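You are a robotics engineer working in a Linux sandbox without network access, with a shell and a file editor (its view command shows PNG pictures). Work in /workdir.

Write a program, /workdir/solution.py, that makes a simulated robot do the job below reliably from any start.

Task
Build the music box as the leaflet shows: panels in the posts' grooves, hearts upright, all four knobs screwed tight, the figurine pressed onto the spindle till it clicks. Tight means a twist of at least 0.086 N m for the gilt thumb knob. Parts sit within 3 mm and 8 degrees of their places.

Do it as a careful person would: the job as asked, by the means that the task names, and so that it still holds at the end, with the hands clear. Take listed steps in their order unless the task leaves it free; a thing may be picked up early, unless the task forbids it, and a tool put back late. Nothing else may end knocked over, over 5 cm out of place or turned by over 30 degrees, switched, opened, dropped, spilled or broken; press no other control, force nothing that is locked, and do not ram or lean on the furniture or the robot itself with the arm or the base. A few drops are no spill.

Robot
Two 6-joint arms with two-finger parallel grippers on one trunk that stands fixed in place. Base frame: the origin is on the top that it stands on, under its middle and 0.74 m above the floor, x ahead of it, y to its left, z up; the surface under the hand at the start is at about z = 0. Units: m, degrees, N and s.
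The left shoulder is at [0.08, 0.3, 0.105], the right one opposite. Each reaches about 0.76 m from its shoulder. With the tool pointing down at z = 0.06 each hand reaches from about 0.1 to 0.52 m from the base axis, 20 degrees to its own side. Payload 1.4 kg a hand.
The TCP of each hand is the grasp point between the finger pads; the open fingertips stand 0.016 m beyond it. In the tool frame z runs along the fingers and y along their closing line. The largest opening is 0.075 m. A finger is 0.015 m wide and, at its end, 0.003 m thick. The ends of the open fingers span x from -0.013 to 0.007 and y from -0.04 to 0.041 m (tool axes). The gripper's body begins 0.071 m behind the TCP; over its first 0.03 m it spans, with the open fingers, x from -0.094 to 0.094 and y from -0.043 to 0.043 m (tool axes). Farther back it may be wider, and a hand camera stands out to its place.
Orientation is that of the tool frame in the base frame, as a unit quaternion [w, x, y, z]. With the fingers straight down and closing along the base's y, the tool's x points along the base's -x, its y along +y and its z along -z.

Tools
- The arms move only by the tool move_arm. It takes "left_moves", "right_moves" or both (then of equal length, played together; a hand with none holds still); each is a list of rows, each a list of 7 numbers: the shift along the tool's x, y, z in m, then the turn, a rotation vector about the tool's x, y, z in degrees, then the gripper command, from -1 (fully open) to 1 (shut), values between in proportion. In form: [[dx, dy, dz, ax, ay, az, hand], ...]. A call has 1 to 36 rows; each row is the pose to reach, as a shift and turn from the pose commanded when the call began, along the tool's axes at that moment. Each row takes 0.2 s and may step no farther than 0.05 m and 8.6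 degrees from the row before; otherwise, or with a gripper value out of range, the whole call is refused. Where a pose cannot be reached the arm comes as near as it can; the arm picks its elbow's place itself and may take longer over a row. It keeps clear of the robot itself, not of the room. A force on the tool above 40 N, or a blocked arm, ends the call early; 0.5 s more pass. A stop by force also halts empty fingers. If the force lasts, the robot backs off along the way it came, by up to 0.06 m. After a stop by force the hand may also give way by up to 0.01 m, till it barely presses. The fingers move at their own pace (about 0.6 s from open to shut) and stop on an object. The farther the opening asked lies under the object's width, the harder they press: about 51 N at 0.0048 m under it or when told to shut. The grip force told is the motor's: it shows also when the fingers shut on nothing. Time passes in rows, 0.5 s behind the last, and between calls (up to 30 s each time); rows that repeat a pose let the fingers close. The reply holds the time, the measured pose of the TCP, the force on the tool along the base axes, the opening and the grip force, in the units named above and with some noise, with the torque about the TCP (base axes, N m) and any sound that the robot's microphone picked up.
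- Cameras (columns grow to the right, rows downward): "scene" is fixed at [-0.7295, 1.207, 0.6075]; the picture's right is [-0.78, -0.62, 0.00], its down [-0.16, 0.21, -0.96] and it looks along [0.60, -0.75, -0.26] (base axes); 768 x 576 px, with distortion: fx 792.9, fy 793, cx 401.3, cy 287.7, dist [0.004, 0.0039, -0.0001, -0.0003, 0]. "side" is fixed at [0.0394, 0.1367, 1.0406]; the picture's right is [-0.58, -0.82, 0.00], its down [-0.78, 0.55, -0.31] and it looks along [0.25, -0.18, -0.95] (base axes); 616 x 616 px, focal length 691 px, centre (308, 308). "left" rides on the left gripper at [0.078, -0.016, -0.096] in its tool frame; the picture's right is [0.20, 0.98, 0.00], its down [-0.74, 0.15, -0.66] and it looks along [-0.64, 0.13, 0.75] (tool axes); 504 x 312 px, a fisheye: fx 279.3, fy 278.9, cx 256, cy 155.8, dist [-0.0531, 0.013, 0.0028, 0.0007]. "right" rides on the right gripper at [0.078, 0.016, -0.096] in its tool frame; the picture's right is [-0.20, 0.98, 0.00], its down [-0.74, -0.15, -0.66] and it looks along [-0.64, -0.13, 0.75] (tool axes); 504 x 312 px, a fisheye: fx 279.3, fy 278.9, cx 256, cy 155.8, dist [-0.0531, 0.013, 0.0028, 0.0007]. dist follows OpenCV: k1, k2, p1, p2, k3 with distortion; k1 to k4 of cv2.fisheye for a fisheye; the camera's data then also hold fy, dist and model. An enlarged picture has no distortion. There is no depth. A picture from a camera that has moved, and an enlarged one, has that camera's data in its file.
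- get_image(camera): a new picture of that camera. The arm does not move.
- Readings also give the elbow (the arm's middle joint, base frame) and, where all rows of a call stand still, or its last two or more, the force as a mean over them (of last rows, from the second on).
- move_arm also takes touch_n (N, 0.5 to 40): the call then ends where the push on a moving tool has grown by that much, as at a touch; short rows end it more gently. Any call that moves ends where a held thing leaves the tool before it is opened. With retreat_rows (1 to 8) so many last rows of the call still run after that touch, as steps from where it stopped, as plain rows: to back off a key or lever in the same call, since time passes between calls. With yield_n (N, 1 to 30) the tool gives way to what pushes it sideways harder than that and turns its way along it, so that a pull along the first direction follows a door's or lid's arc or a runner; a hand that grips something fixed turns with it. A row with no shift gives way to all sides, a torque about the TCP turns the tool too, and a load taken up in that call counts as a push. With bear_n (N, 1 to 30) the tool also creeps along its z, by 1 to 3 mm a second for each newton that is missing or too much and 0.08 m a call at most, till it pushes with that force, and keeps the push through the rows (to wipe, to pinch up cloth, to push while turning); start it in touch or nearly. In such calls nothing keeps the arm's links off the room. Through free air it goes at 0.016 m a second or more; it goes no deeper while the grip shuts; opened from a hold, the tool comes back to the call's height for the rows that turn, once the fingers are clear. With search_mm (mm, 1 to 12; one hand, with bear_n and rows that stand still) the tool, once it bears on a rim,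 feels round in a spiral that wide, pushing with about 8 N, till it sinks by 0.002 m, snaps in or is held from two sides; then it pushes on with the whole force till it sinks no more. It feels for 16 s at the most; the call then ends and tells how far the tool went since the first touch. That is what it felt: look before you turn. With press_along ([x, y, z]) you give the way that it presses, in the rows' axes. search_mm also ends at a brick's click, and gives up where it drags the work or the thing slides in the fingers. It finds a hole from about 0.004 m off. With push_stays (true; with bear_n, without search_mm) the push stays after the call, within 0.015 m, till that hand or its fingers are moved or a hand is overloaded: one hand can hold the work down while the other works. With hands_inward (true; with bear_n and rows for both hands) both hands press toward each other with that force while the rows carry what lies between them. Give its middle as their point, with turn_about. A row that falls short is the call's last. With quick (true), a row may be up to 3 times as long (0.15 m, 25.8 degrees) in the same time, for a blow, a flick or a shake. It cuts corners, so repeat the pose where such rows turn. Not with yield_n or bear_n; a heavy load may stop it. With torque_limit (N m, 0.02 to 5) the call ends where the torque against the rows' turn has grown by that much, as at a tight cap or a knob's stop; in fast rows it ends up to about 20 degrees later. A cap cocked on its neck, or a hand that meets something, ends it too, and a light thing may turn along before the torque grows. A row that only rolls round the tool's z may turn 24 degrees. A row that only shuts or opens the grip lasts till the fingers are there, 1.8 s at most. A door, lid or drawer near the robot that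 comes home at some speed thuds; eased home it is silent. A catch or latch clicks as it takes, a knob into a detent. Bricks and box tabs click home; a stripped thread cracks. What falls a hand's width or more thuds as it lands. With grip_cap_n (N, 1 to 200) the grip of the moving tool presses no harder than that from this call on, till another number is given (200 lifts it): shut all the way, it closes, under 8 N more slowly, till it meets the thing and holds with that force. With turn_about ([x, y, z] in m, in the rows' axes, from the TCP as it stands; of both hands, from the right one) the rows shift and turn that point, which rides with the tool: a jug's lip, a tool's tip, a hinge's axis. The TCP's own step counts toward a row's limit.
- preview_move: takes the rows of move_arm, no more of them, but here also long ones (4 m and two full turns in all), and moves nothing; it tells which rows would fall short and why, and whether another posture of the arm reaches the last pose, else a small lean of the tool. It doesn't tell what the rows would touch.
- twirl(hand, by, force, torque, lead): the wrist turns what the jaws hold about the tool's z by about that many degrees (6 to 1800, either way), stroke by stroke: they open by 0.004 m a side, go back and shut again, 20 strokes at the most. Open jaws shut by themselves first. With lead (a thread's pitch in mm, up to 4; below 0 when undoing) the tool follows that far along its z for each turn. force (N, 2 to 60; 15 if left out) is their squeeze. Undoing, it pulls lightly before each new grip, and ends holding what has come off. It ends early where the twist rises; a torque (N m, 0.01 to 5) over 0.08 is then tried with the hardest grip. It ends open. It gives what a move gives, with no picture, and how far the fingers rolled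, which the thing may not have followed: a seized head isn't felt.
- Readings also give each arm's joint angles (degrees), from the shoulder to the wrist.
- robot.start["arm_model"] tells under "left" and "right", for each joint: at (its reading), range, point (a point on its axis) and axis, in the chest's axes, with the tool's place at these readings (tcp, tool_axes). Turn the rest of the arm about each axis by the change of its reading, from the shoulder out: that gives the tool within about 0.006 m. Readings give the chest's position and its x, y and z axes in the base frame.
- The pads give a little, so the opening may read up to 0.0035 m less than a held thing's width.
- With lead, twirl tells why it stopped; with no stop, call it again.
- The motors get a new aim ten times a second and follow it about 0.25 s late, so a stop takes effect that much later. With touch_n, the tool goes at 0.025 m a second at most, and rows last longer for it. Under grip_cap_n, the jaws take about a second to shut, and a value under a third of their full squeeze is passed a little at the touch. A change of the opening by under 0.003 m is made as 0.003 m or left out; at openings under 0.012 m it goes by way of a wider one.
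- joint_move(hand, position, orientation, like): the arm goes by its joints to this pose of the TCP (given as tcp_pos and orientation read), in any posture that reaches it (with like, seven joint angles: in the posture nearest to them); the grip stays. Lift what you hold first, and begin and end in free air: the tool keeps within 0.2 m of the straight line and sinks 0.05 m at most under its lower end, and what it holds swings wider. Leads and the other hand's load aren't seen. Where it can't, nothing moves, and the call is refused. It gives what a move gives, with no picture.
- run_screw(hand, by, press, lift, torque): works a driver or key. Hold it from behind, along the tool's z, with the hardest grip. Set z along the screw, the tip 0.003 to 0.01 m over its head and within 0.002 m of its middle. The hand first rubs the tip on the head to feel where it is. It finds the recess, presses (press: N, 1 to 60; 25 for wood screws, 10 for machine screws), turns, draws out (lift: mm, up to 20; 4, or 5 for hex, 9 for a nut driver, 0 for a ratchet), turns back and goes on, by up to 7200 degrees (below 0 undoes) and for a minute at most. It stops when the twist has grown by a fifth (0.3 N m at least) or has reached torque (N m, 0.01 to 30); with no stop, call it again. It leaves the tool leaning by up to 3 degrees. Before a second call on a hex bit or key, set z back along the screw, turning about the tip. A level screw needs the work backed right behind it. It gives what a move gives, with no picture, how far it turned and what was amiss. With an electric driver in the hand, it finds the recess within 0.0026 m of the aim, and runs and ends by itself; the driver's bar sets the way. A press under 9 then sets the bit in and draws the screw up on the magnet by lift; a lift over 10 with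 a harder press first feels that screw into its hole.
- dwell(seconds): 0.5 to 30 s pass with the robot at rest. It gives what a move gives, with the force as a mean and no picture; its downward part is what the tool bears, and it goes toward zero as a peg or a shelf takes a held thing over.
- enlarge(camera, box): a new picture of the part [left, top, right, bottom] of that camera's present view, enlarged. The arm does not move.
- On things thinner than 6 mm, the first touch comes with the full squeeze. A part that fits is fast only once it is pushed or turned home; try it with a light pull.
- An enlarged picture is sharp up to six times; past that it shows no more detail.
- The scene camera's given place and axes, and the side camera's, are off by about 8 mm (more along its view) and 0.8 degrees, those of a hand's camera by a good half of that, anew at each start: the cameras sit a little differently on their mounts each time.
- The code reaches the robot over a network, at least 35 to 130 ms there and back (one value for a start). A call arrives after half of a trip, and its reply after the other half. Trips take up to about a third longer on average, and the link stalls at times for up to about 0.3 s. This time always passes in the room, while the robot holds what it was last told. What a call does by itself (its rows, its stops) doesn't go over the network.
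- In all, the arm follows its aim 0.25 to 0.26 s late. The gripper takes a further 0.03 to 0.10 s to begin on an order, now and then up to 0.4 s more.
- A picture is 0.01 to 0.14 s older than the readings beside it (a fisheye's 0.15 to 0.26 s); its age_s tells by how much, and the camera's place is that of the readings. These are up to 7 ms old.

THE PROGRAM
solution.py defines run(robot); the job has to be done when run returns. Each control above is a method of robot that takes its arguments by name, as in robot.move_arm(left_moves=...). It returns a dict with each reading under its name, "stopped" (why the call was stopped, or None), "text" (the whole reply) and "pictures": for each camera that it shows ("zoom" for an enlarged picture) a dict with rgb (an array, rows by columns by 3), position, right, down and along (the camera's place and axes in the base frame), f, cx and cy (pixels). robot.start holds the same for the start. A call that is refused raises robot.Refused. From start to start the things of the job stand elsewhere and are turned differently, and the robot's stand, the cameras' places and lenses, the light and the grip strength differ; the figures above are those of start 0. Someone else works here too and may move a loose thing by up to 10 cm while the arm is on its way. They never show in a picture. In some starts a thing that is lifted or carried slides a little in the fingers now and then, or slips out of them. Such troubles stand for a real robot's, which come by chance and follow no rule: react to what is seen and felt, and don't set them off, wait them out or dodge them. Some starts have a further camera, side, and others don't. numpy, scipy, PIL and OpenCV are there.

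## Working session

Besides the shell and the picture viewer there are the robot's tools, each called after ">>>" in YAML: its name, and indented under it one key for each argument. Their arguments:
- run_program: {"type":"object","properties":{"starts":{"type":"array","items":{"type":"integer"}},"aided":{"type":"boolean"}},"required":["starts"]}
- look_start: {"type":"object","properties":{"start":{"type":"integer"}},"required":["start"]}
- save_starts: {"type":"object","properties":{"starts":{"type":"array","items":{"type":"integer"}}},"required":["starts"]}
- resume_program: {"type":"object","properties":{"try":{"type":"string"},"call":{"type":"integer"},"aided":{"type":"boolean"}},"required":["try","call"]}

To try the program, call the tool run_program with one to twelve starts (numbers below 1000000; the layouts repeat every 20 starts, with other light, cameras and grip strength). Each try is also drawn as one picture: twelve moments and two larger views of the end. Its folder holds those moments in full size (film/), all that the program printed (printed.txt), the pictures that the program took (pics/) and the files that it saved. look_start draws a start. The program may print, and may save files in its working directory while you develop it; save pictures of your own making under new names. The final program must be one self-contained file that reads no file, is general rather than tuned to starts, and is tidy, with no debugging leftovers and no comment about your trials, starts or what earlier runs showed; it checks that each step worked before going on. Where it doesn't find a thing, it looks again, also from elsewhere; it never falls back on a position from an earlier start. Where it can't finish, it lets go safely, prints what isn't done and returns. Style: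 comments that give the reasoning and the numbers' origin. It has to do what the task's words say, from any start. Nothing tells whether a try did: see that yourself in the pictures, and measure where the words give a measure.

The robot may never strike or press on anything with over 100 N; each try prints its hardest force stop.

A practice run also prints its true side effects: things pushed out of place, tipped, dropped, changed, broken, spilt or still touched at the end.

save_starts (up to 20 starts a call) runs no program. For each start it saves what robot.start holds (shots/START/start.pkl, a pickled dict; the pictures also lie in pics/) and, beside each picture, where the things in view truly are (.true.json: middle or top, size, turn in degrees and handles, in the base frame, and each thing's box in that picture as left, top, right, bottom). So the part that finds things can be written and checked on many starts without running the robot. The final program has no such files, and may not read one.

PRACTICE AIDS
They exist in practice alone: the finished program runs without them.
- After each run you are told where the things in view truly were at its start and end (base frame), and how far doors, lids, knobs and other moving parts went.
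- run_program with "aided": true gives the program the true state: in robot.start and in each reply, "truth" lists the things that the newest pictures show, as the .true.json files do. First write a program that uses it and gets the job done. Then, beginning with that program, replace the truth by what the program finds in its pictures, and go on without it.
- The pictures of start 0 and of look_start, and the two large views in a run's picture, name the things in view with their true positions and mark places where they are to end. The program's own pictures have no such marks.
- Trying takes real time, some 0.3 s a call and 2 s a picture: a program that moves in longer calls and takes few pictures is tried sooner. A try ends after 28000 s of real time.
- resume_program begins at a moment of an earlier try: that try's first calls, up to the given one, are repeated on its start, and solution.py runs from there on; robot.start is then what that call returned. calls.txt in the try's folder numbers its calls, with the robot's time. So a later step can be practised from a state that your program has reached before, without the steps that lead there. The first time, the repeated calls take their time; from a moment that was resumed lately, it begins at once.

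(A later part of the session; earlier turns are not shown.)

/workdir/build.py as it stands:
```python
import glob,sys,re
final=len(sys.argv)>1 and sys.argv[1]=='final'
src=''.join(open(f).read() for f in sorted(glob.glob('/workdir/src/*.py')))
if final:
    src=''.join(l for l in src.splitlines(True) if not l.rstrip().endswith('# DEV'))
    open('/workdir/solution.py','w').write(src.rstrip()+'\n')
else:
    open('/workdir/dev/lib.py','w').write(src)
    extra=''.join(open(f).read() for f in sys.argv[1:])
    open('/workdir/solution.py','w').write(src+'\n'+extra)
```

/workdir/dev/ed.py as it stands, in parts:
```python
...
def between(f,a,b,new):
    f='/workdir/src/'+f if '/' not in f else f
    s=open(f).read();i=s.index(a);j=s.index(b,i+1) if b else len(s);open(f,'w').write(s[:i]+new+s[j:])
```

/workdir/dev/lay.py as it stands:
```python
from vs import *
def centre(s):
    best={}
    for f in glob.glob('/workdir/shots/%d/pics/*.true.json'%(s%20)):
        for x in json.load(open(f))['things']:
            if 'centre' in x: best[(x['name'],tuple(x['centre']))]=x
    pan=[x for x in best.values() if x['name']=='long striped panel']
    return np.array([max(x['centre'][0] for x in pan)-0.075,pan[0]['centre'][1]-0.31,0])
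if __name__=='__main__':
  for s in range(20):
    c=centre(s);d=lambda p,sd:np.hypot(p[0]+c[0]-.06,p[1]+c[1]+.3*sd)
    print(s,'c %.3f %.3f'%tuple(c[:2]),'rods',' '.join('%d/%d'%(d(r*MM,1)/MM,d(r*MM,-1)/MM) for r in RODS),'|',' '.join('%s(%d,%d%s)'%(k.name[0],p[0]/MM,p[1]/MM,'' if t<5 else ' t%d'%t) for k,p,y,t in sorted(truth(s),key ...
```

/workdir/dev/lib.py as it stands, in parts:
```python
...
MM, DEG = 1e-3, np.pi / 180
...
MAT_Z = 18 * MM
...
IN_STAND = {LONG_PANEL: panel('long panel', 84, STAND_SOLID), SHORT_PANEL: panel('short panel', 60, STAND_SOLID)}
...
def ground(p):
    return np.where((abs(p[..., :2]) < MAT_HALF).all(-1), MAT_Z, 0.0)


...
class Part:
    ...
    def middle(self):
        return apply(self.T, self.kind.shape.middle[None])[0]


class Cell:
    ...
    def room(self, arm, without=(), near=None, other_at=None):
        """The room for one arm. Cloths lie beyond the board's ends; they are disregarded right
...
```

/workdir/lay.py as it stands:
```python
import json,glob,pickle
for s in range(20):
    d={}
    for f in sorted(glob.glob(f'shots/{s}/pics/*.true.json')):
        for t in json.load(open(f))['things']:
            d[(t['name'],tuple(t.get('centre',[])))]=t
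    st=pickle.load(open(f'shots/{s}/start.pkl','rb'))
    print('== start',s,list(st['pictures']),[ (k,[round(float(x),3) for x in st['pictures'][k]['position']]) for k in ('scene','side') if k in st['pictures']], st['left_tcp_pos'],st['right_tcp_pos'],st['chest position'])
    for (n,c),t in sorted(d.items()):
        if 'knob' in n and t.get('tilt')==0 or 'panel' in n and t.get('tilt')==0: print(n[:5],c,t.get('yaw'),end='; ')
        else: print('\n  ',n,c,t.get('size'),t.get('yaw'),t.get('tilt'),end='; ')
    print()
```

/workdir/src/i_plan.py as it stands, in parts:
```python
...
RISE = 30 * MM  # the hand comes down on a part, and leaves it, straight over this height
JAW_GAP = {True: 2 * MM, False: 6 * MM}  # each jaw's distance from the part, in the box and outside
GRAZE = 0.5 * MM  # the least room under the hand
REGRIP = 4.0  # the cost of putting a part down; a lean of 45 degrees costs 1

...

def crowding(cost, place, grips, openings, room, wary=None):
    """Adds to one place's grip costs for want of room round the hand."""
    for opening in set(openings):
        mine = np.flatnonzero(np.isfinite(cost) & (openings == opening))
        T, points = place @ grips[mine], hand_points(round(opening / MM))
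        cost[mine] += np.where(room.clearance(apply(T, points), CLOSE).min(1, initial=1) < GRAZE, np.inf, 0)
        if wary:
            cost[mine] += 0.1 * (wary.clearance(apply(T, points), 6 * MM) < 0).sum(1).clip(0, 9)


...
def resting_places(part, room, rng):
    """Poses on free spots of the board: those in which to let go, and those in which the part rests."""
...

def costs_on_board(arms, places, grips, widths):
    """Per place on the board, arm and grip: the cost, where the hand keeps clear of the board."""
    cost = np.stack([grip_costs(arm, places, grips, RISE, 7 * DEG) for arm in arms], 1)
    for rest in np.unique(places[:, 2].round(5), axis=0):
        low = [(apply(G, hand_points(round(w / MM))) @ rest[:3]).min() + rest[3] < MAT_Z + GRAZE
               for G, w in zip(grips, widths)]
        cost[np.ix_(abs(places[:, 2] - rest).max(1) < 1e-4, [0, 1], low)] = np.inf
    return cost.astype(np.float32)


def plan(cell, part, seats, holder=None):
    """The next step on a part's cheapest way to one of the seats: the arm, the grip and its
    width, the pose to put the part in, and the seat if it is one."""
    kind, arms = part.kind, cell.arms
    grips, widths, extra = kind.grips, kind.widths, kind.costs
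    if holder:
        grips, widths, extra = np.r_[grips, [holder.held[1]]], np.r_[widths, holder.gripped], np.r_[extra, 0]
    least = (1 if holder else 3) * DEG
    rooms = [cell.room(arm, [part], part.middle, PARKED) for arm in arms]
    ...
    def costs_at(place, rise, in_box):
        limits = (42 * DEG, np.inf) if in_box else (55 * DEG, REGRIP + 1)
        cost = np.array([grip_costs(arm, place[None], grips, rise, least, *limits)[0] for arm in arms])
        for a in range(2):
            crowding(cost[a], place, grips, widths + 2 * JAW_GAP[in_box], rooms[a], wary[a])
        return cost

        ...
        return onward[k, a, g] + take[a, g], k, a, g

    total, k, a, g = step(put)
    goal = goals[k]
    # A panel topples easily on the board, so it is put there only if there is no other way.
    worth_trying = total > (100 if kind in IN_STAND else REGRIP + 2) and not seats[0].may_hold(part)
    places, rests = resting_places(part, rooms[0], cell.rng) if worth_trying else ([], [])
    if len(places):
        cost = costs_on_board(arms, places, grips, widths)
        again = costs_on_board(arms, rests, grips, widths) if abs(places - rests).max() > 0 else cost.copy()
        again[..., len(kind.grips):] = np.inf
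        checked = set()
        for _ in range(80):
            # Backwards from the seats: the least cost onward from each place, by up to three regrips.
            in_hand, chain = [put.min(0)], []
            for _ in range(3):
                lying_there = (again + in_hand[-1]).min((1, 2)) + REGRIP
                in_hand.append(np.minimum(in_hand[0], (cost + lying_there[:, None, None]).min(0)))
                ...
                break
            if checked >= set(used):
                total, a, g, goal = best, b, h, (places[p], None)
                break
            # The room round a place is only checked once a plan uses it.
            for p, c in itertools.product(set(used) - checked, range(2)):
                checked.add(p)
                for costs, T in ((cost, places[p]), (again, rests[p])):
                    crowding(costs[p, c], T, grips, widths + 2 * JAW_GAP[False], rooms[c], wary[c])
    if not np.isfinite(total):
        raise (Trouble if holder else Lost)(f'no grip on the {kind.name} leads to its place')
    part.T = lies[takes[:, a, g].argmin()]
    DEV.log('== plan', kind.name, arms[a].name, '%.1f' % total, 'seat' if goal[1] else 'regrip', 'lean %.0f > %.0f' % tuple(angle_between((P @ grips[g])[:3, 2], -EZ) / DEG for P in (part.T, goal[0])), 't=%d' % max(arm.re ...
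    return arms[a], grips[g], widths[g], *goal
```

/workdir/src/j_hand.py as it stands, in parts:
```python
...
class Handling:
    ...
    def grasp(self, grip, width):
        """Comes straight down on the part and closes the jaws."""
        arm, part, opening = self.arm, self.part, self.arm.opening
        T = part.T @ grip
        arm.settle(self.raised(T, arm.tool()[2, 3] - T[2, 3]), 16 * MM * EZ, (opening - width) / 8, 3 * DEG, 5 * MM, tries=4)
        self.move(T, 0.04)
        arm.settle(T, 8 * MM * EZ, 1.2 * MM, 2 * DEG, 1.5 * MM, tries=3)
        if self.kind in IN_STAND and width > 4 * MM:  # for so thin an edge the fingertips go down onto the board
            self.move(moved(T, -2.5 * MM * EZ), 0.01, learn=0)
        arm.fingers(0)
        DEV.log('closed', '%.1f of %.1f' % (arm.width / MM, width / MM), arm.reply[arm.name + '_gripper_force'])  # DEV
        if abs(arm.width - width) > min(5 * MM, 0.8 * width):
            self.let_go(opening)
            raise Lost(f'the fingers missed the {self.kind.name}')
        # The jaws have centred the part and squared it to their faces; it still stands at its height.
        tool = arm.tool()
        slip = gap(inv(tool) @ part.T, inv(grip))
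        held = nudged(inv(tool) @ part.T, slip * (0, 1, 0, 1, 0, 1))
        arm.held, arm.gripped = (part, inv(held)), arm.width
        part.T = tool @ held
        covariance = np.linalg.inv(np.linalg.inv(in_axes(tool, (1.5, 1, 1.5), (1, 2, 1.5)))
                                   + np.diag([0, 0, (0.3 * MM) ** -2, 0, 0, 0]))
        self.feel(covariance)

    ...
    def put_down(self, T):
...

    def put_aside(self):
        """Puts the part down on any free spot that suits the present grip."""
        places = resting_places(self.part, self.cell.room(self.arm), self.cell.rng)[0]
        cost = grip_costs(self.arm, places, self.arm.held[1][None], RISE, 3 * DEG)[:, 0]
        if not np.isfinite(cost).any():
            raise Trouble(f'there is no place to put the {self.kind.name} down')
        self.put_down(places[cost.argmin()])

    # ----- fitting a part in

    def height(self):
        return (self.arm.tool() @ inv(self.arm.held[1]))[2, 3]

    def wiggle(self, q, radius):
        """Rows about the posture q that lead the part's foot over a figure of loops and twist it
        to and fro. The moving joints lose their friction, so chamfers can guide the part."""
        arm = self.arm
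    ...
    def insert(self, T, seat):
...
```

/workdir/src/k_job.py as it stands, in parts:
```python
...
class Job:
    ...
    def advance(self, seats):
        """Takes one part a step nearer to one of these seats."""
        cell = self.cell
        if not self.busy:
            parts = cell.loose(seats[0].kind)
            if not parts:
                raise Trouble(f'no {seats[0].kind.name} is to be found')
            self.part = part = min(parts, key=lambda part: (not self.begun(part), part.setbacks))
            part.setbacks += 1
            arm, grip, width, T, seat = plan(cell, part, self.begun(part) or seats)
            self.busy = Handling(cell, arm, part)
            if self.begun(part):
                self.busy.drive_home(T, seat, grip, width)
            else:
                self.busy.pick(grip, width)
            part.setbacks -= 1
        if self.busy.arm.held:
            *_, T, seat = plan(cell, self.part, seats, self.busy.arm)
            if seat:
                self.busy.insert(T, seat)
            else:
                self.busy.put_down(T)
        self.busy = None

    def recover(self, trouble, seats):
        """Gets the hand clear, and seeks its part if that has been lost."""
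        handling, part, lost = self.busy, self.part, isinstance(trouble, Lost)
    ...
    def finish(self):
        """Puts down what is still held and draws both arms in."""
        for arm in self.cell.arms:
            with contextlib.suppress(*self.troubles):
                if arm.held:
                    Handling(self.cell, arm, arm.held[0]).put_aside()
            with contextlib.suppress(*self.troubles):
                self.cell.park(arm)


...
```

```bash
cd /workdir; cat dev/x22.py; cut -c1-170 runs/031_start9/log.txt | grep -v "settled\|state" | head -90
```

```text
def run(robot):
    DEV.on, robot = True, Counted(robot)
    job = Job(robot); job.cell.take_stock()
    todo = []
    def slip(h):
        DEV.log('#### drop', h.height() / MM); h.arm.fingers(14 * MM); h.arm.fingers(0); raise Trouble('slipped')
    lift, insert = Handling.lift, Handling.insert
    def lift2(h):
        lift(h)
        if h.arm.held and todo and todo[0] == 'lift': todo.pop(); slip(h)
    def insert2(h, T, seat):
        if todo:
            todo.pop(); h.bring(moved(h.part.T, (0, -0.12, 0)), 0.05); slip(h)
        DEV.log('#### would insert'); h.feel()
        h.put_aside(); h.part.seat, seat.part = seat, h.part
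    Handling.lift, Handling.insert = lift2, insert2
    for seats in job.steps[2:4]:
        for seat, how in zip(seats, ('way', 'lift')):
            todo[:] = [how]
            print(seat.kind.name, how, job.fill([seat]))
            if job.busy: job.finish(); job.busy = None
    job.finish()
[15] found long panel 0.62 [ 75.3 310.3  41.3]
[15] found short panel 0.62 [-104.7  310.3   41.3]
[15] found long panel 0.65 [ 15.2 310.3  41.5]
[15] found short panel 0.60 [-44.8 310.2  41.4]
[15] found deck 0.62 [  82.3 -223.6   26.4]
[15] found figurine 0.52 [ -45.5 -396.5   34.2]
[15] found post 0.55 [ 64.3 -91.7  42.9]
[15] found post 0.61 [-47.9 102.3  42.6]
[15] found post 0.54 [-177.6  -43.7   24.6]
[15] found post 0.54 [-199.8  113.2   24.7]
[15] found knob 0.48 [ -74.7 -149.7   27.5]
[15] found knob 0.47 [ -74.7 -204.6   27.7]
[15] found knob 0.48 [ -74.8 -314.6   27.8]
[15] found knob 0.49 [ -74.6 -259.6   27.7]
[29] found movement 0.28 [114.6 237.4  52.7]
[33]   closely 0.57
[33] plinth [ 0.3  0.4 -0.3  0.   0.   0. ]
[33] == plan long panel left 1.9 seat lean 30 > 30 t=179
[34] spot long panel 0.44 [-0.  -0.1 -0.1  0.  -0.  -0. ]
[34] closed 3.0 of 4.0 53.1
[35] feel 0.46 [-0.2 -0.1 -0.  -0.3 -0.1 -0.1]
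[35] == plan long panel left 1.2 seat lean 30 > 30 t=193
[35] #### drop 69.69558460414984
[35] !! trouble Trouble('slipped')
[37] found long panel 0.26 [ 76.5 187.1  42.2]
[41]   closely 0.23
[41] found long panel 0.58 [ 71.8 187.1  41.7]
[41] == plan long panel left 1.7 seat lean 30 > 30 t=218
[42] spot long panel 0.48 [ 0.   0.3 -0.   0.   0.  -0. ]
[42] closed 3.0 of 4.0 53.0
[43] wide 0.44
[43] feel 0.51 [-0.6 -0.1  0.2 -0.2  0.2 -0.2]
[43] == plan long panel left 0.9 seat lean 30 > 31 t=233
[43] #### would insert
[44] feel 0.56 [-1.5  0.1  0.4  0.  -1.   0.2]
[45] feel 0.54 [-0.1 -0.   0.1  0.  -0.   0. ]
[45] == plan long panel left 0.9 seat lean 22 > 22 t=249
[46] spot long panel 0.52 [-0.2 -0.6 -0.5 -0.3  1.3 -0.2]
[46] closed 3.0 of 4.0 53.2
[47] wide 0.43
[47] feel 0.49 [-0.4  0.   0.  -0.2  0.5 -0.4]
[47] #### drop 44.45261636864912
[47] !! trouble Trouble('slipped')
[49] found long panel 0.68 [ 93.6 183.2  32.3]
[49] == plan long panel left 13.2 regrip lean 15 > 0 t=276
[50] spot long panel 0.63 [-0.7  0.6  0.3  0.7 -1.2 -0.2]
[50] closed 45.4 of 46.0 53.0
[51] feel 0.64 [-0.7 -0.9 -0.6  1.7  0.2  2.1]
[51] !! trouble Trouble('no grip on the long panel leads to its place')
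[51] !! trouble Trouble('no grip on the long panel leads to its place')
[51] !! trouble Trouble('no grip on the long panel leads to its place')
[51] !! trouble Trouble('no grip on the long panel leads to its place')
[51] !! trouble Trouble('no grip on the long panel leads to its place')
[51] !! trouble Trouble('no grip on the long panel leads to its place')
[52] feel 0.68 [-0.5  0.2  0.6  0.1 -0.2 -0.1]
[52] == plan short panel left 1.2 seat lean 22 > 22 t=334
[53] spot short panel 0.52 [-0.3  0.  -0.1  0.   0.5  0. ]
[53] closed 3.0 of 4.0 52.7
[54] wide 0.47
[54] feel 0.53 [ 0.1 -0.2 -0.2 -0.   0.6 -0.5]
[54] == plan short panel left 0.8 seat lean 23 > 24 t=347
[54] #### drop 67.56869912488942
[54] !! trouble Trouble('slipped')
[56] found long panel 0.30 [-61.4 301.4  72.7]
[60]   closely 0.27
[77] == plan short panel left 1.2 seat lean 23 > 22 t=519
[78] spot short panel 0.52 [-0.1  0.  -0.2  0.   0.1  0.1]
[78] closed 3.0 of 4.0 52.9
[79] wide 0.46
[79] feel 0.52 [ 0.1 -0.3 -0.2  0.1  0.2 -0.2]
[79] == plan short panel left 0.9 seat lean 22 > 23 t=559
[79] #### would insert
[80] feel 0.54 [-0.8  0.2 -0.6 -0.2 -1.1  0.2]
[81] feel 0.52 [ 0.  -0.  -0.4 -0.  -0.2  0. ]
[95] found short panel 0.41 [-111.4   68.3   19.9]
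[99]   closely 0.50
[99] !! trouble Lost('no grip on the short panel leads to its place')
[101] !! trouble Lost('no grip on the short panel leads to its place')
[103] found short panel 0.26 [-134.1  209.2   21.5]
[107]   closely 0.18
[110] == plan short panel right 6.4 regrip lean 40 > 50 t=784
[111] spot short panel 0.47 [-0.   0.1 -0.2 -0.2 -0.  -0.2]
[111] closed 58.9 of 60.0 52.6
[112] feel 0.47 [ 0.5 -0.5 -0.3  0.5 -0.3  0.9]
[112] #### drop 45.87559459645353
[112] !! trouble Trouble('slipped')
[112] == plan short panel right 5.6 regrip lean 39 > 50 t=804
[113] feel 0.55 [-0.1 -0.   0.3 -0.1 -0.1 -0.1]
[113] == plan short panel right 0.3 seat lean 15 > 15 t=821
[114] spot short panel 0.19 [ 0.7 -3.5  4.4 -7.7 -1.1  0.3]
```

```bash
cd /workdir; cat dev/vs.py; cat dev/att.py; ls runs/031_start9 runs/031_start9/film
```

```text
import pickle,glob,sys,numpy as np,cv2
sys.path.insert(0,'/workdir');sys.path.insert(0,'/workdir/dev')
from lib import *
def load(run):
    d='/workdir/runs/'+run if not run.startswith('/') else run
    vs=pickle.load(open(d+'/views.pkl','rb'));fs=sorted(glob.glob(d+'/pics/*_zoom.png'),key=lambda f:int(f.split('/')[-1].split('_')[0]))[-len(vs):]
    class L:
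        meta=vs;files=fs
        def __len__(s): return len(vs)
        def __getitem__(s,k):
            m=vs[k];v=View(dict(rgb=cv2.imread(fs[k])[...,::-1],f=m['f'],cx=m['cx'],cy=m['cy']),m['T']);v.tool=m['tool'];v.board_colour=m.get('board',v.board_colour);v.width=m['width'];v.m=m;v.carried=[];v.n=k;v.name=m['hand'];v.information=np.eye(6) if m['located'] else None;return v
    return L()
def sheet(ims,cols,out,labels=None):
    ims=[i.copy() for i in ims]
    for k,i in enumerate(ims):
        if labels is not None: cv2.putText(i,str(labels[k]),(4,16),0,0.55,(255,255,0),2)
    while len(ims)%cols: ims.append(np.zeros_like(ims[0]))
    cv2.imwrite('/workdir/v/'+out,np.vstack([np.hstack(ims[i:i+cols]) for i in range(0,len(ims),cols)])[...,::-1])
def draw(view,items,im=None,z=1,col=((255,255,0),(0,255,255))):
    im=cv2.resize(view.rgb,None,fx=z,fy=z,interpolation=cv2.INTER_CUBIC) if im is None else im
    for shape,T in items:
        to=apply(inv(T),view.eye[None])[0]-shape.edge
        l,r=(shape.left*to).sum(1)>0,(shape.right*to).sum(1)>0
        for m,c in ((l!=r,col[0]),(l&r&shape.sharp,col[1])):
            P=apply(T,shape.edge[m]);ok=unhidden(view,P,items)
            for a,b in zip(view.project(P[ok]-0.25*shape.run[m][ok]@T[:3,:3].T),view.project(P[ok]+0.25*shape.run[m][ok]@T[:3,:3].T)):
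                cv2.line(im,tuple(np.int32(((a+.5)*z-.5)*16)),tuple(np.int32(((b+.5)*z-.5)*16)),c,1,cv2.LINE_AA,4)
    return im
def objective(shape,T,views,sig):
    s=n=0
    for v,o in views:
        Tv=T(v) if callable(T) else T;sh=shape(v) if callable(shape) else shape
        P,w,ac,pl,st,sc=edge_matches(v,sh,Tv,o,3*sig)
        off=pl-(v.project(apply(Tv,P))*ac).sum(1,keepdims=True)
        s+=w@np.log(0.15+(st*np.exp(-.5*(off/max(sig*sc,0.8))**2)).max(1));n+=w.sum()
    return s/n
def dims(make,d,T,views,doubt,steps=(1,0.5,0.25,0.1),fixed=()):
    d=dict(d)
    for st in steps:
        sig=max(st*0.7,0.25)*MM
        for rep in range(2):
            if doubt is not None: T,_,sc=fit(make(**d),T,views,np.diag(doubt**2),max(st*3,1)*MM)
            best=objective(make(**d),T,views,sig)
            for k in d:
                if k in fixed: continue
                for sg in (1,-1):
                    mv=False
                    while True:
                        e=dict(d);e[k]=round(e[k]+sg*st,2)
                        try:o=objective(make(**e),T,views,sig)
                        except Exception as x:break
                        if not o>best+1e-4:break
                        d,best,mv=e,o,True
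                    if mv:break
    if doubt is not None:print('T',T[:3,3]/MM,rotvec(T[:3,:3])/DEG,'found %.2f'%sc)
    print(d,'%.3f'%best);return d,T
def crop(view,im,shape,T,size=400,z=1):
    uv=(view.project(apply(T,shape.corners))+.5)*z;c=(uv.min(0)+uv.max(0))/2;h=np.ptp(uv,axis=0).max()*0.56
    s=size/2/h;M=np.array([[s,0,size/2-s*c[0]],[0,s,size/2-s*c[1]]]);return cv2.warpAffine(im,M,(size,size),flags=cv2.INTER_LINEAR)
def show(views,shape,T,out,cols=4,size=380):
    sheet([crop(v,draw(v,[(shape,T)]+list(o),z=2),shape,T,size,2) for v,o in views],cols,out,[v.n for v,o in views])
import json
KINDS={'musical movement':MOVEMENT,'grooved corner post':POST,'long striped panel':LONG_PANEL,'short striped panel':SHORT_PANEL,'music box deck':DECK,'gilt thumb knob':KNOB,'turntable figurine':FIGURINE}
def truth(s):
    best={}
    for f in glob.glob('/workdir/shots/%d/pics/*.true.json'%(s%20)):
        for x in json.load(open(f))['things']:
            if 'centre' in x: best[(x['name'],tuple(x['centre']))]=x
    pan=[x for x in best.values() if x['name']=='long striped panel']
    c=np.array([max(x['centre'][0] for x in pan)-0.075,pan[0]['centre'][1]-0.31,0])
    return [(KINDS[x['name']],np.array(x['centre'])-c,x['yaw'],x['tilt']) for x in best.values() if x['name'] in KINDS]
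import re,sys,glob,collections
for run in sys.argv[1:]:
  for d in sorted(glob.glob('/workdir/runs/%s*'%run)):
    out=[];kind=None
    for l in open(d+'/log.txt'):
        m=re.search(r'== plan (\w+)( panel)? (\w+) \S+ (\w+) lean (\d+) > (\d+)',l)
        if m: kind=m[1][0]+m[3][0].upper()+m[6];cur=None
        if '] plinth' in l and kind:
            if cur is None: cur=[kind,''];out.append(cur)
            cur[1]+='|'
        if 'engage' in l and cur: cur[1]+='.'
        if 'sink:' in l and cur and not l.split('sink: ')[1].startswith('0'): cur[1]+='s'
        if '] closed' in l and cur: cur[1]+='G'
        if '!!' in l and cur: cur[1]+='!'
    print(d[-11:],' '.join(k+v.replace('|....','#').replace('ssss','S') for k,v in out)[:330])
runs/031_start9:
calls.txt
film
film.png
lead.txt
log.txt
pics
printed.txt
solution.py
state107.pkl
state124.pkl
state154.pkl
state215.pkl
state230.pkl
state271.pkl
state289.pkl
state310.pkl
state318.pkl
state328.pkl
state70.pkl
state92.pkl
views.pkl

runs/031_start9/film:
00_0s.png
01_26s.png
02_55s.png
03_102s.png
04_147s.png
05_188s.png
06_255s.png
07_318s.png
08_413s.png
09_552s.png
10_742s.png
11_911s.png
```

```bash
cd /workdir; cut -c1-130 runs/031_start2/log.txt | grep -v "settled\|state\|feel\|wide" | sed -n '16,100p'; cut -c1-130 runs/031_start9/log.txt | grep -v "settled\|state\|feel\|wide" | tail -12
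```

```text
[19] found knob 0.58 [ -74.8 -149.7   27.7]
[19] plinth [ 0.5  0.4 -0.3  0.1  0.1 -0.1]
[19] == plan long panel left 0.7 seat lean 23 > 22 t=91
[20] spot long panel 0.42 [-0.2  0.  -0.1 -0.   0.3  0. ]
[20] closed 3.0 of 4.0 50.4
[21] == plan long panel left 0.5 seat lean 23 > 22 t=112
[21] #### drop 70.21467912253037
[21] !! trouble Trouble('slipped')
[23] found long panel 0.54 [112.8 202.1  21.6]
[23] == plan long panel left 0.7 seat lean 23 > 22 t=126
[24] spot long panel 0.43 [-0.1  0.1 -0.   0.1  0.1 -0. ]
[24] closed 3.2 of 4.0 49.6
[25] == plan long panel left 0.5 seat lean 22 > 23 t=145
[25] #### would insert
[27] !! trouble Lost('no grip on the long panel leads to its place')
[29] !! trouble Lost('no grip on the long panel leads to its place')
[31] !! trouble Lost('no grip on the long panel leads to its place')
[33] !! trouble Lost('no grip on the long panel leads to its place')
[35] !! trouble Lost('no grip on the long panel leads to its place')
[37] !! trouble Lost('no grip on the long panel leads to its place')
[39] !! trouble Lost('no grip on the long panel leads to its place')
[41] == plan short panel left 0.5 seat lean 15 > 15 t=198
[42] spot short panel 0.42 [-0.2  0.  -0.1  0.2  0.3  0. ]
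[42] closed 3.0 of 4.0 49.9
[43] == plan short panel left 0.2 seat lean 15 > 16 t=212
[43] #### drop 68.36305558131656
[43] !! trouble Trouble('slipped')
[45] found long panel 0.34 [ 84.5 227.5  66.6]
[49]   closely 0.09
[52] found long panel 0.28 [-123.5  322.8   61.3]
[56]   closely 0.05
[70] found short panel 0.28 [-114.1  320.8   41. ]
[74]   closely 0.26
[74] == plan short panel left 0.5 seat lean 15 > 15 t=453
[75] spot short panel 0.40 [-0.3  0.5  0.1  0.1  0.4  0.1]
[75] closed 3.0 of 4.0 50.2
[76] == plan short panel left 0.3 seat lean 15 > 16 t=471
[76] #### would insert
[92] found short panel 0.26 [-45.7 224.4  55.5]
[96]   closely 0.57
[96] == plan short panel right 13.0 regrip lean 50 > 50 t=590
[97] spot short panel 0.58 [-0.3 -0.2  0.1 -0.  -0.3 -0.3]
[97] closed 45.1 of 46.0 50.1
[98] #### drop 77.30456328347336
[98] !! trouble Trouble('slipped')
[98] !! trouble Trouble('no grip on the short panel leads to its place')
[98] == plan short panel right 11.7 regrip lean 50 > 51 t=630
[99] == plan short panel right 6.3 regrip lean 45 > 45 t=647
[100] spot short panel 0.25 [ 1.2 -2.8 -0.  -2.8 -2.4 -5.9]
[100] !! trouble Lost('the short panel is not seen where it was')
[102] found short panel 0.35 [-109.3  -76.2   67.8]
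[106]   closely 0.07
[109] found short panel 0.31 [-110.7   61.5   55.8]
[113]   closely 0.57
[113] == plan short panel right 6.3 regrip lean 45 > 45 t=749
[114] spot short panel 0.48 [-0.2 -0.   0.4  0.1 -0.2  0.3]
[114] closed 3.0 of 4.0 49.7
[115] == plan short panel right 5.3 regrip lean 45 > 45 t=773
[116] == plan short panel right 0.3 seat lean 7 > 7 t=788
[117] spot short panel 0.56 [ 0.4 -0.3  0.6 -0.2 -0.3  0. ]
[117] closed 3.0 of 4.0 49.6
[118] == plan short panel right 0.3 seat lean 8 > 7 t=801
[118] #### would insert
[113] == plan short panel right 0.3 seat lean 15 > 15 t=821
[114] spot short panel 0.19 [ 0.7 -3.5  4.4 -7.7 -1.1  0.3]
[114] !! trouble Lost('the short panel is not seen where it was')
[116] found short panel 0.53 [  64.4 -390.4   19.8]
[116] !! trouble Lost('no grip on the short panel leads to its place')
[118] found short panel 0.44 [  64.6 -390.3   19.8]
[122]   closely 0.42
[122] == plan short panel right 11.3 regrip lean 1 > 0 t=861
[123] spot short panel 0.58 [-0.5  1.   0.9 -0.2  0.1 -0.1]
[123] closed 45.1 of 46.0 53.3
[124] !! trouble Trouble('no grip on the short panel leads to its place')
[124] !! trouble Trouble('no grip on the short panel leads to its place')
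```

```bash
cd /workdir; cat dev/ed.py; cat dev/both.sh; cat dev/p2.py; cat dev/sim.py
```

```text
def sub(f,a,b,n=1):
    f='/workdir/src/'+f if '/' not in f else f
    s=open(f).read();assert s.count(a)>=1,(f,a[:60]);assert n!=1 or s.count(a)==1,('many',f,a[:60]);open(f,'w').write(s.replace(a,b))
def between(f,a,b,new):
    f='/workdir/src/'+f if '/' not in f else f
    s=open(f).read();i=s.index(a);j=s.index(b,i+1) if b else len(s);open(f,'w').write(s[:i]+new+s[j:])
cd /workdir/dev; export OPENBLAS_NUM_THREADS=1
python3 $1 $2 > /tmp/a.txt 2>&1 & python3 $1 $3 > /tmp/b.txt 2>&1; wait; cat /tmp/a.txt /tmp/b.txt
from sim import *
for n in map(int,sys.argv[1:]):
    c=cell_for(n%20);rng=np.random.default_rng(n);line='%d'%n;t=time.time()
    for a in c.arms:
        x=XS[rng.integers(len(XS))].copy();x[:3]+=a.x[:3];a.x=x;a.link=PARKED.copy()
    G=seats_in_order()
    for g in G[:2]:
        for s,p in zip(g,[p for p in c.parts if p.kind is g[0].kind]): p.T=s.poses[0];p.seat=s;s.part=p
    for g in G[2:4]:
        kind=g[0].kind;part=[p for p in c.parts if p.kind is kind][0];line+=' |'+kind.name[0]
        while 1:
            T=spin(2,rng.uniform(-3,3),(rng.uniform(-.11,.11),rng.uniform(.1,.25),MAT_Z))@kind.rests[1]
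            if c.floor().clearance(apply(T,kind.shape.corners),.012).min()>-.001: break
        part.T=T
        for k in range(5):
            try:
                arm,gr,w,T,s=plan(c,part,g)
                lean=lambda P:angle_between((P@gr)[:3,2],-EZ)/DEG
                line+=' %s%d:%d>%d'%(arm.name[0].upper(),w/MM,lean(part.T),lean(T))
            except Trouble: line+=' FAIL';break
            part.T=T if s else laid_flat(kind,T)
            if s: break
        part.T=g[0].poses[0]
    print(line,'%.0fs'%(time.time()-t),flush=True)
# offline planner test on true layouts
from vs import *
from lay import centre
import time,os
class R:
    def __init__(s,n): s.start=pickle.load(open('/workdir/shots/%d/start.pkl'%n,'rb'))
def cell_for(n):
    c=Cell(R(n));c.surveyed=True;ce=centre(n)
    for a in c.arms: a.x[:3]=a.foot[:3,3]-ce;a.reply={'t':0}
    for k,p,yaw,tilt in truth(n):
        if k is FIGURINE and n!=10: Rr=spin(2,yaw*DEG)@spin(1,tilt*DEG)
        elif tilt>5: Rr=spin(2,yaw*DEG)@spin(0,-tilt*DEG)
        else: Rr=spin(2,yaw*DEG)
        T=moved(Rr,p-apply(Rr,k.shape.middle[None])[0])
        if k is FIGURINE:
            low=apply(T,k.shape.corners);T=moved(T,(ground(low)-low[:,2]).max()*EZ)
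        c.parts.append(Part(k,T))
        if k in IN_STAND: c.stands.append(T)
    return c
XS=pickle.load(open('/workdir/dev/xs.pkl','rb'))
if __name__=='__main__':
  for n in map(int,sys.argv[1:]):
    c=cell_for(n%20);line='%d:'%n;t=time.time();rng=np.random.default_rng(n)
    for a in c.arms:
        x=XS[rng.integers(len(XS))].copy();x[:3]+=a.x[:3];a.x=x
        if n>=100: off=rng.choice([-6,6]);a.x[0]+=4*MM*(off-a.x[ZERO][3]/DEG);a.x[9]=off*DEG
        a.link=PARKED.copy()
    for group in seats_in_order():
        for _ in group:
            free=[s for s in group if not s.part];kind=group[0].kind
            parts=[p for p in c.parts if p.kind is kind and p.seat is None];line+=' |'+kind.name[0]
            if not parts: line+='-';continue
            part=parts[0];s=None
            for k in range(5):
                try:
                    arm,g,w,T,s=plan(c,part,free)
                    lean=lambda P:angle_between((P@g)[:3,2],-EZ)/DEG
                    line+=' %s%d>%d'%(arm.name[0].upper(),lean(part.T),lean(T))
                except Trouble: line+=' FAIL';break
                part.T=T if s else laid_flat(kind,T)
                if s: break
            s=s or free[0];part.seat=s;s.part=part;part.T=s.poses[0]
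    print(line if 'A' in os.environ else line[:4]+''.join('|'+x for x in line.split('|') if 'FAIL' in x or x.count('>')>1+(x[0]=='f')),'%.0fs'%(time.time()-t),flush=True)
```

```bash
cd /workdir; cat > /tmp/e1.py <<'EOF'
import sys
sys.path.insert(0,'dev'); from ed import *
sub('i_plan.py',"GRAZE = 0.5 * MM  # the least room under the hand\n","GRAZE, BRUSH = 0.5 * MM, -3.5 * MM  # the least room under the hand; at need the soft arm may touch down\n")
sub('i_plan.py',"def crowding(cost, place, grips, openings, room, wary=None):","def crowding(cost, place, grips, openings, room, wary, graze):")
sub('i_plan.py',".min(1, initial=1) < GRAZE, np.inf, 0)\n        if wary:\n            cost[mine] += 0.1",".min(1, initial=1) < graze, np.inf, 0)\n        cost[mine] += 0.1")
sub('i_plan.py',"def costs_on_board(arms, places, grips, widths):","def costs_on_board(arms, places, grips, widths, graze):")
sub('i_plan.py',"< MAT_Z + GRAZE\n","< MAT_Z + graze\n")
sub('i_plan.py',"def plan(cell, part, seats, holder=None):","def plan(cell, part, seats, holder=None, graze=GRAZE):")
sub('i_plan.py',"widths + 2 * JAW_GAP[in_box], rooms[a], wary[a])","widths + 2 * JAW_GAP[in_box], rooms[a], wary[a], GRAZE if in_box else graze)")
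sub('i_plan.py',"cost = costs_on_board(arms, places, grips, widths)","cost = costs_on_board(arms, places, grips, widths, graze)")
sub('i_plan.py',"again = costs_on_board(arms, rests, grips, widths) if","again = costs_on_board(arms, rests, grips, widths, graze) if")
sub('i_plan.py',"widths + 2 * JAW_GAP[False], rooms[c], wary[c])","widths + 2 * JAW_GAP[False], rooms[c], wary[c], graze)")
sub('i_plan.py',"    if not np.isfinite(total):\n","    if not np.isfinite(total):\n        if graze == GRAZE:\n            return plan(cell, part, seats, holder, BRUSH)\n")
sub('j_hand.py',"if self.kind in IN_STAND and width > 4 * MM:  # for so thin an edge the fingertips go down onto the board\n","if part.middle[2] < ground(part.middle) + 5 * MM:  # for so thin an edge the fingertips go down onto the board\n")
sub('k_job.py',"""            *_, T, seat = plan(cell, self.part, seats, self.busy.arm)
            if seat:
                self.busy.insert(T, seat)
            else:
                self.busy.put_down(T)
""","""            try:
                *_, T, seat = plan(cell, self.part, seats, self.busy.arm)
            except Trouble:  # the grip has come out so that it leads nowhere
                T, seat = self.busy.any_place(), None
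            if seat:
                self.busy.insert(T, seat)
            else:
                self.busy.put_down(T)
""")
sub('k_job.py',"""                    Handling(self.cell, arm, arm.held[0]).put_aside()
""","""                    handling = Handling(self.cell, arm, arm.held[0])
                    handling.put_down(handling.any_place())
""")
between('j_hand.py',"    def put_aside(self):","    # ----- fitting a part in",'''    def any_place(self):
        """A free spot to put the part down with the present grip, or else where it was taken from."""
        places = resting_places(self.part, self.cell.room(self.arm), self.cell.rng)[0]
        cost = costs_on_board([self.arm] * 2, places, self.arm.held[1][None], [self.arm.gripped], BRUSH)[:, 0, 0]
        return places[cost.argmin()] if np.isfinite(cost).any() else self.part.taken_from

''')
EOF
python3 /tmp/e1.py; python3 build.py; sh dev/both.sh p2.py "0 1" "3 4"; grep -n "def best_fit" -A3 src/g_find.py | head
```

```text
0 |l L46:0>0 R46:40>50 L4:52>37 |s L46:0>0 L60:40>50 R4:7>7 2s
1 |l L46:0>0 L46:40>50 R4:52>37 |s L46:0>0 L60:40>50 L4:14>14 2s
3 |l L46:0>0 R46:40>50 L4:52>37 |s L46:40>49 L4:52>37 2s
4 |l FAIL |s L46:40>50 L4:52>37 1s
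147:def best_fit(kind, T, views, doubt, turned=True):
148-    """Fits a loose part that is within `doubt` mm of T: resting flat, as most do, and free to lean.
149-    It may also try the turns that change the part's looks only a little: they tell its front."""
150-    flat, results = laid_flat(kind, T), []
```

```bash
cd /workdir; cat > /tmp/e1.py <<'EOF'
import sys
sys.path.insert(0,'dev'); from ed import *
sub('i_plan.py',"[0, 1], low)] = np.inf","range(len(arms)), low)] = np.inf")
sub('j_hand.py',"costs_on_board([self.arm] * 2,","costs_on_board([self.arm],")
sub('i_plan.py',"widths + 2 * JAW_GAP[in_box], rooms[a]","widths + 2 * JAW_GAP[in_box or graze < 0], rooms[a]")
sub('i_plan.py',"# each jaw's distance from the part, in the box and outside","# each jaw's distance from the part, where it is tight or not")
EOF
python3 /tmp/e1.py; python3 build.py; sh dev/both.sh p2.py "4 5 6 7" "8 9 10 11"; sh dev/both.sh sim.py "1 12 18" "17 16 4"
```

```text
4 |l FAIL |s L46:40>50 L4:52>37 2s
5 |l L46:0>0 L46:40>50 R4:52>37 |s L46:40>49 L4:52>37 2s
6 |l L46:0>0 L46:40>50 R4:52>37 |s L46:0>0 L60:40>50 L4:14>14 3s
7 |l R46:0>0 R46:40>50 R4:52>37 |s R46:0>0 R60:40>50 R4:14>14 2s
8 |l L46:0>0 L46:40>50 R4:52>37 |s L46:0>0 R60:40>50 R4:14>14 2s
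9 |l L46:0>0 L46:40>50 R4:52>37 |s R60:0>0 R60:40>50 R4:14>14 3s
10 |l R46:40>50 L4:52>37 |s L46:0>0 R60:40>50 R4:14>14 2s
11 |l L46:0>0 L46:40>50 R4:52>37 |s L46:0>0 R60:40>50 R4:14>14 2s
1: ||f R0>0 R40>44 L15>14 8s
12:  7s
18: |m L0>0 L7>7  7s
17: |p R40>50 R10>10 |f R13>20 R40>44 R7>7 9s
16: |p R40>50 R10>10 |f R0>0 R40>44 R15>14 9s
4: ||p R22>39 R9>9 |f R14>14 R40>43 R14>14 9s
```

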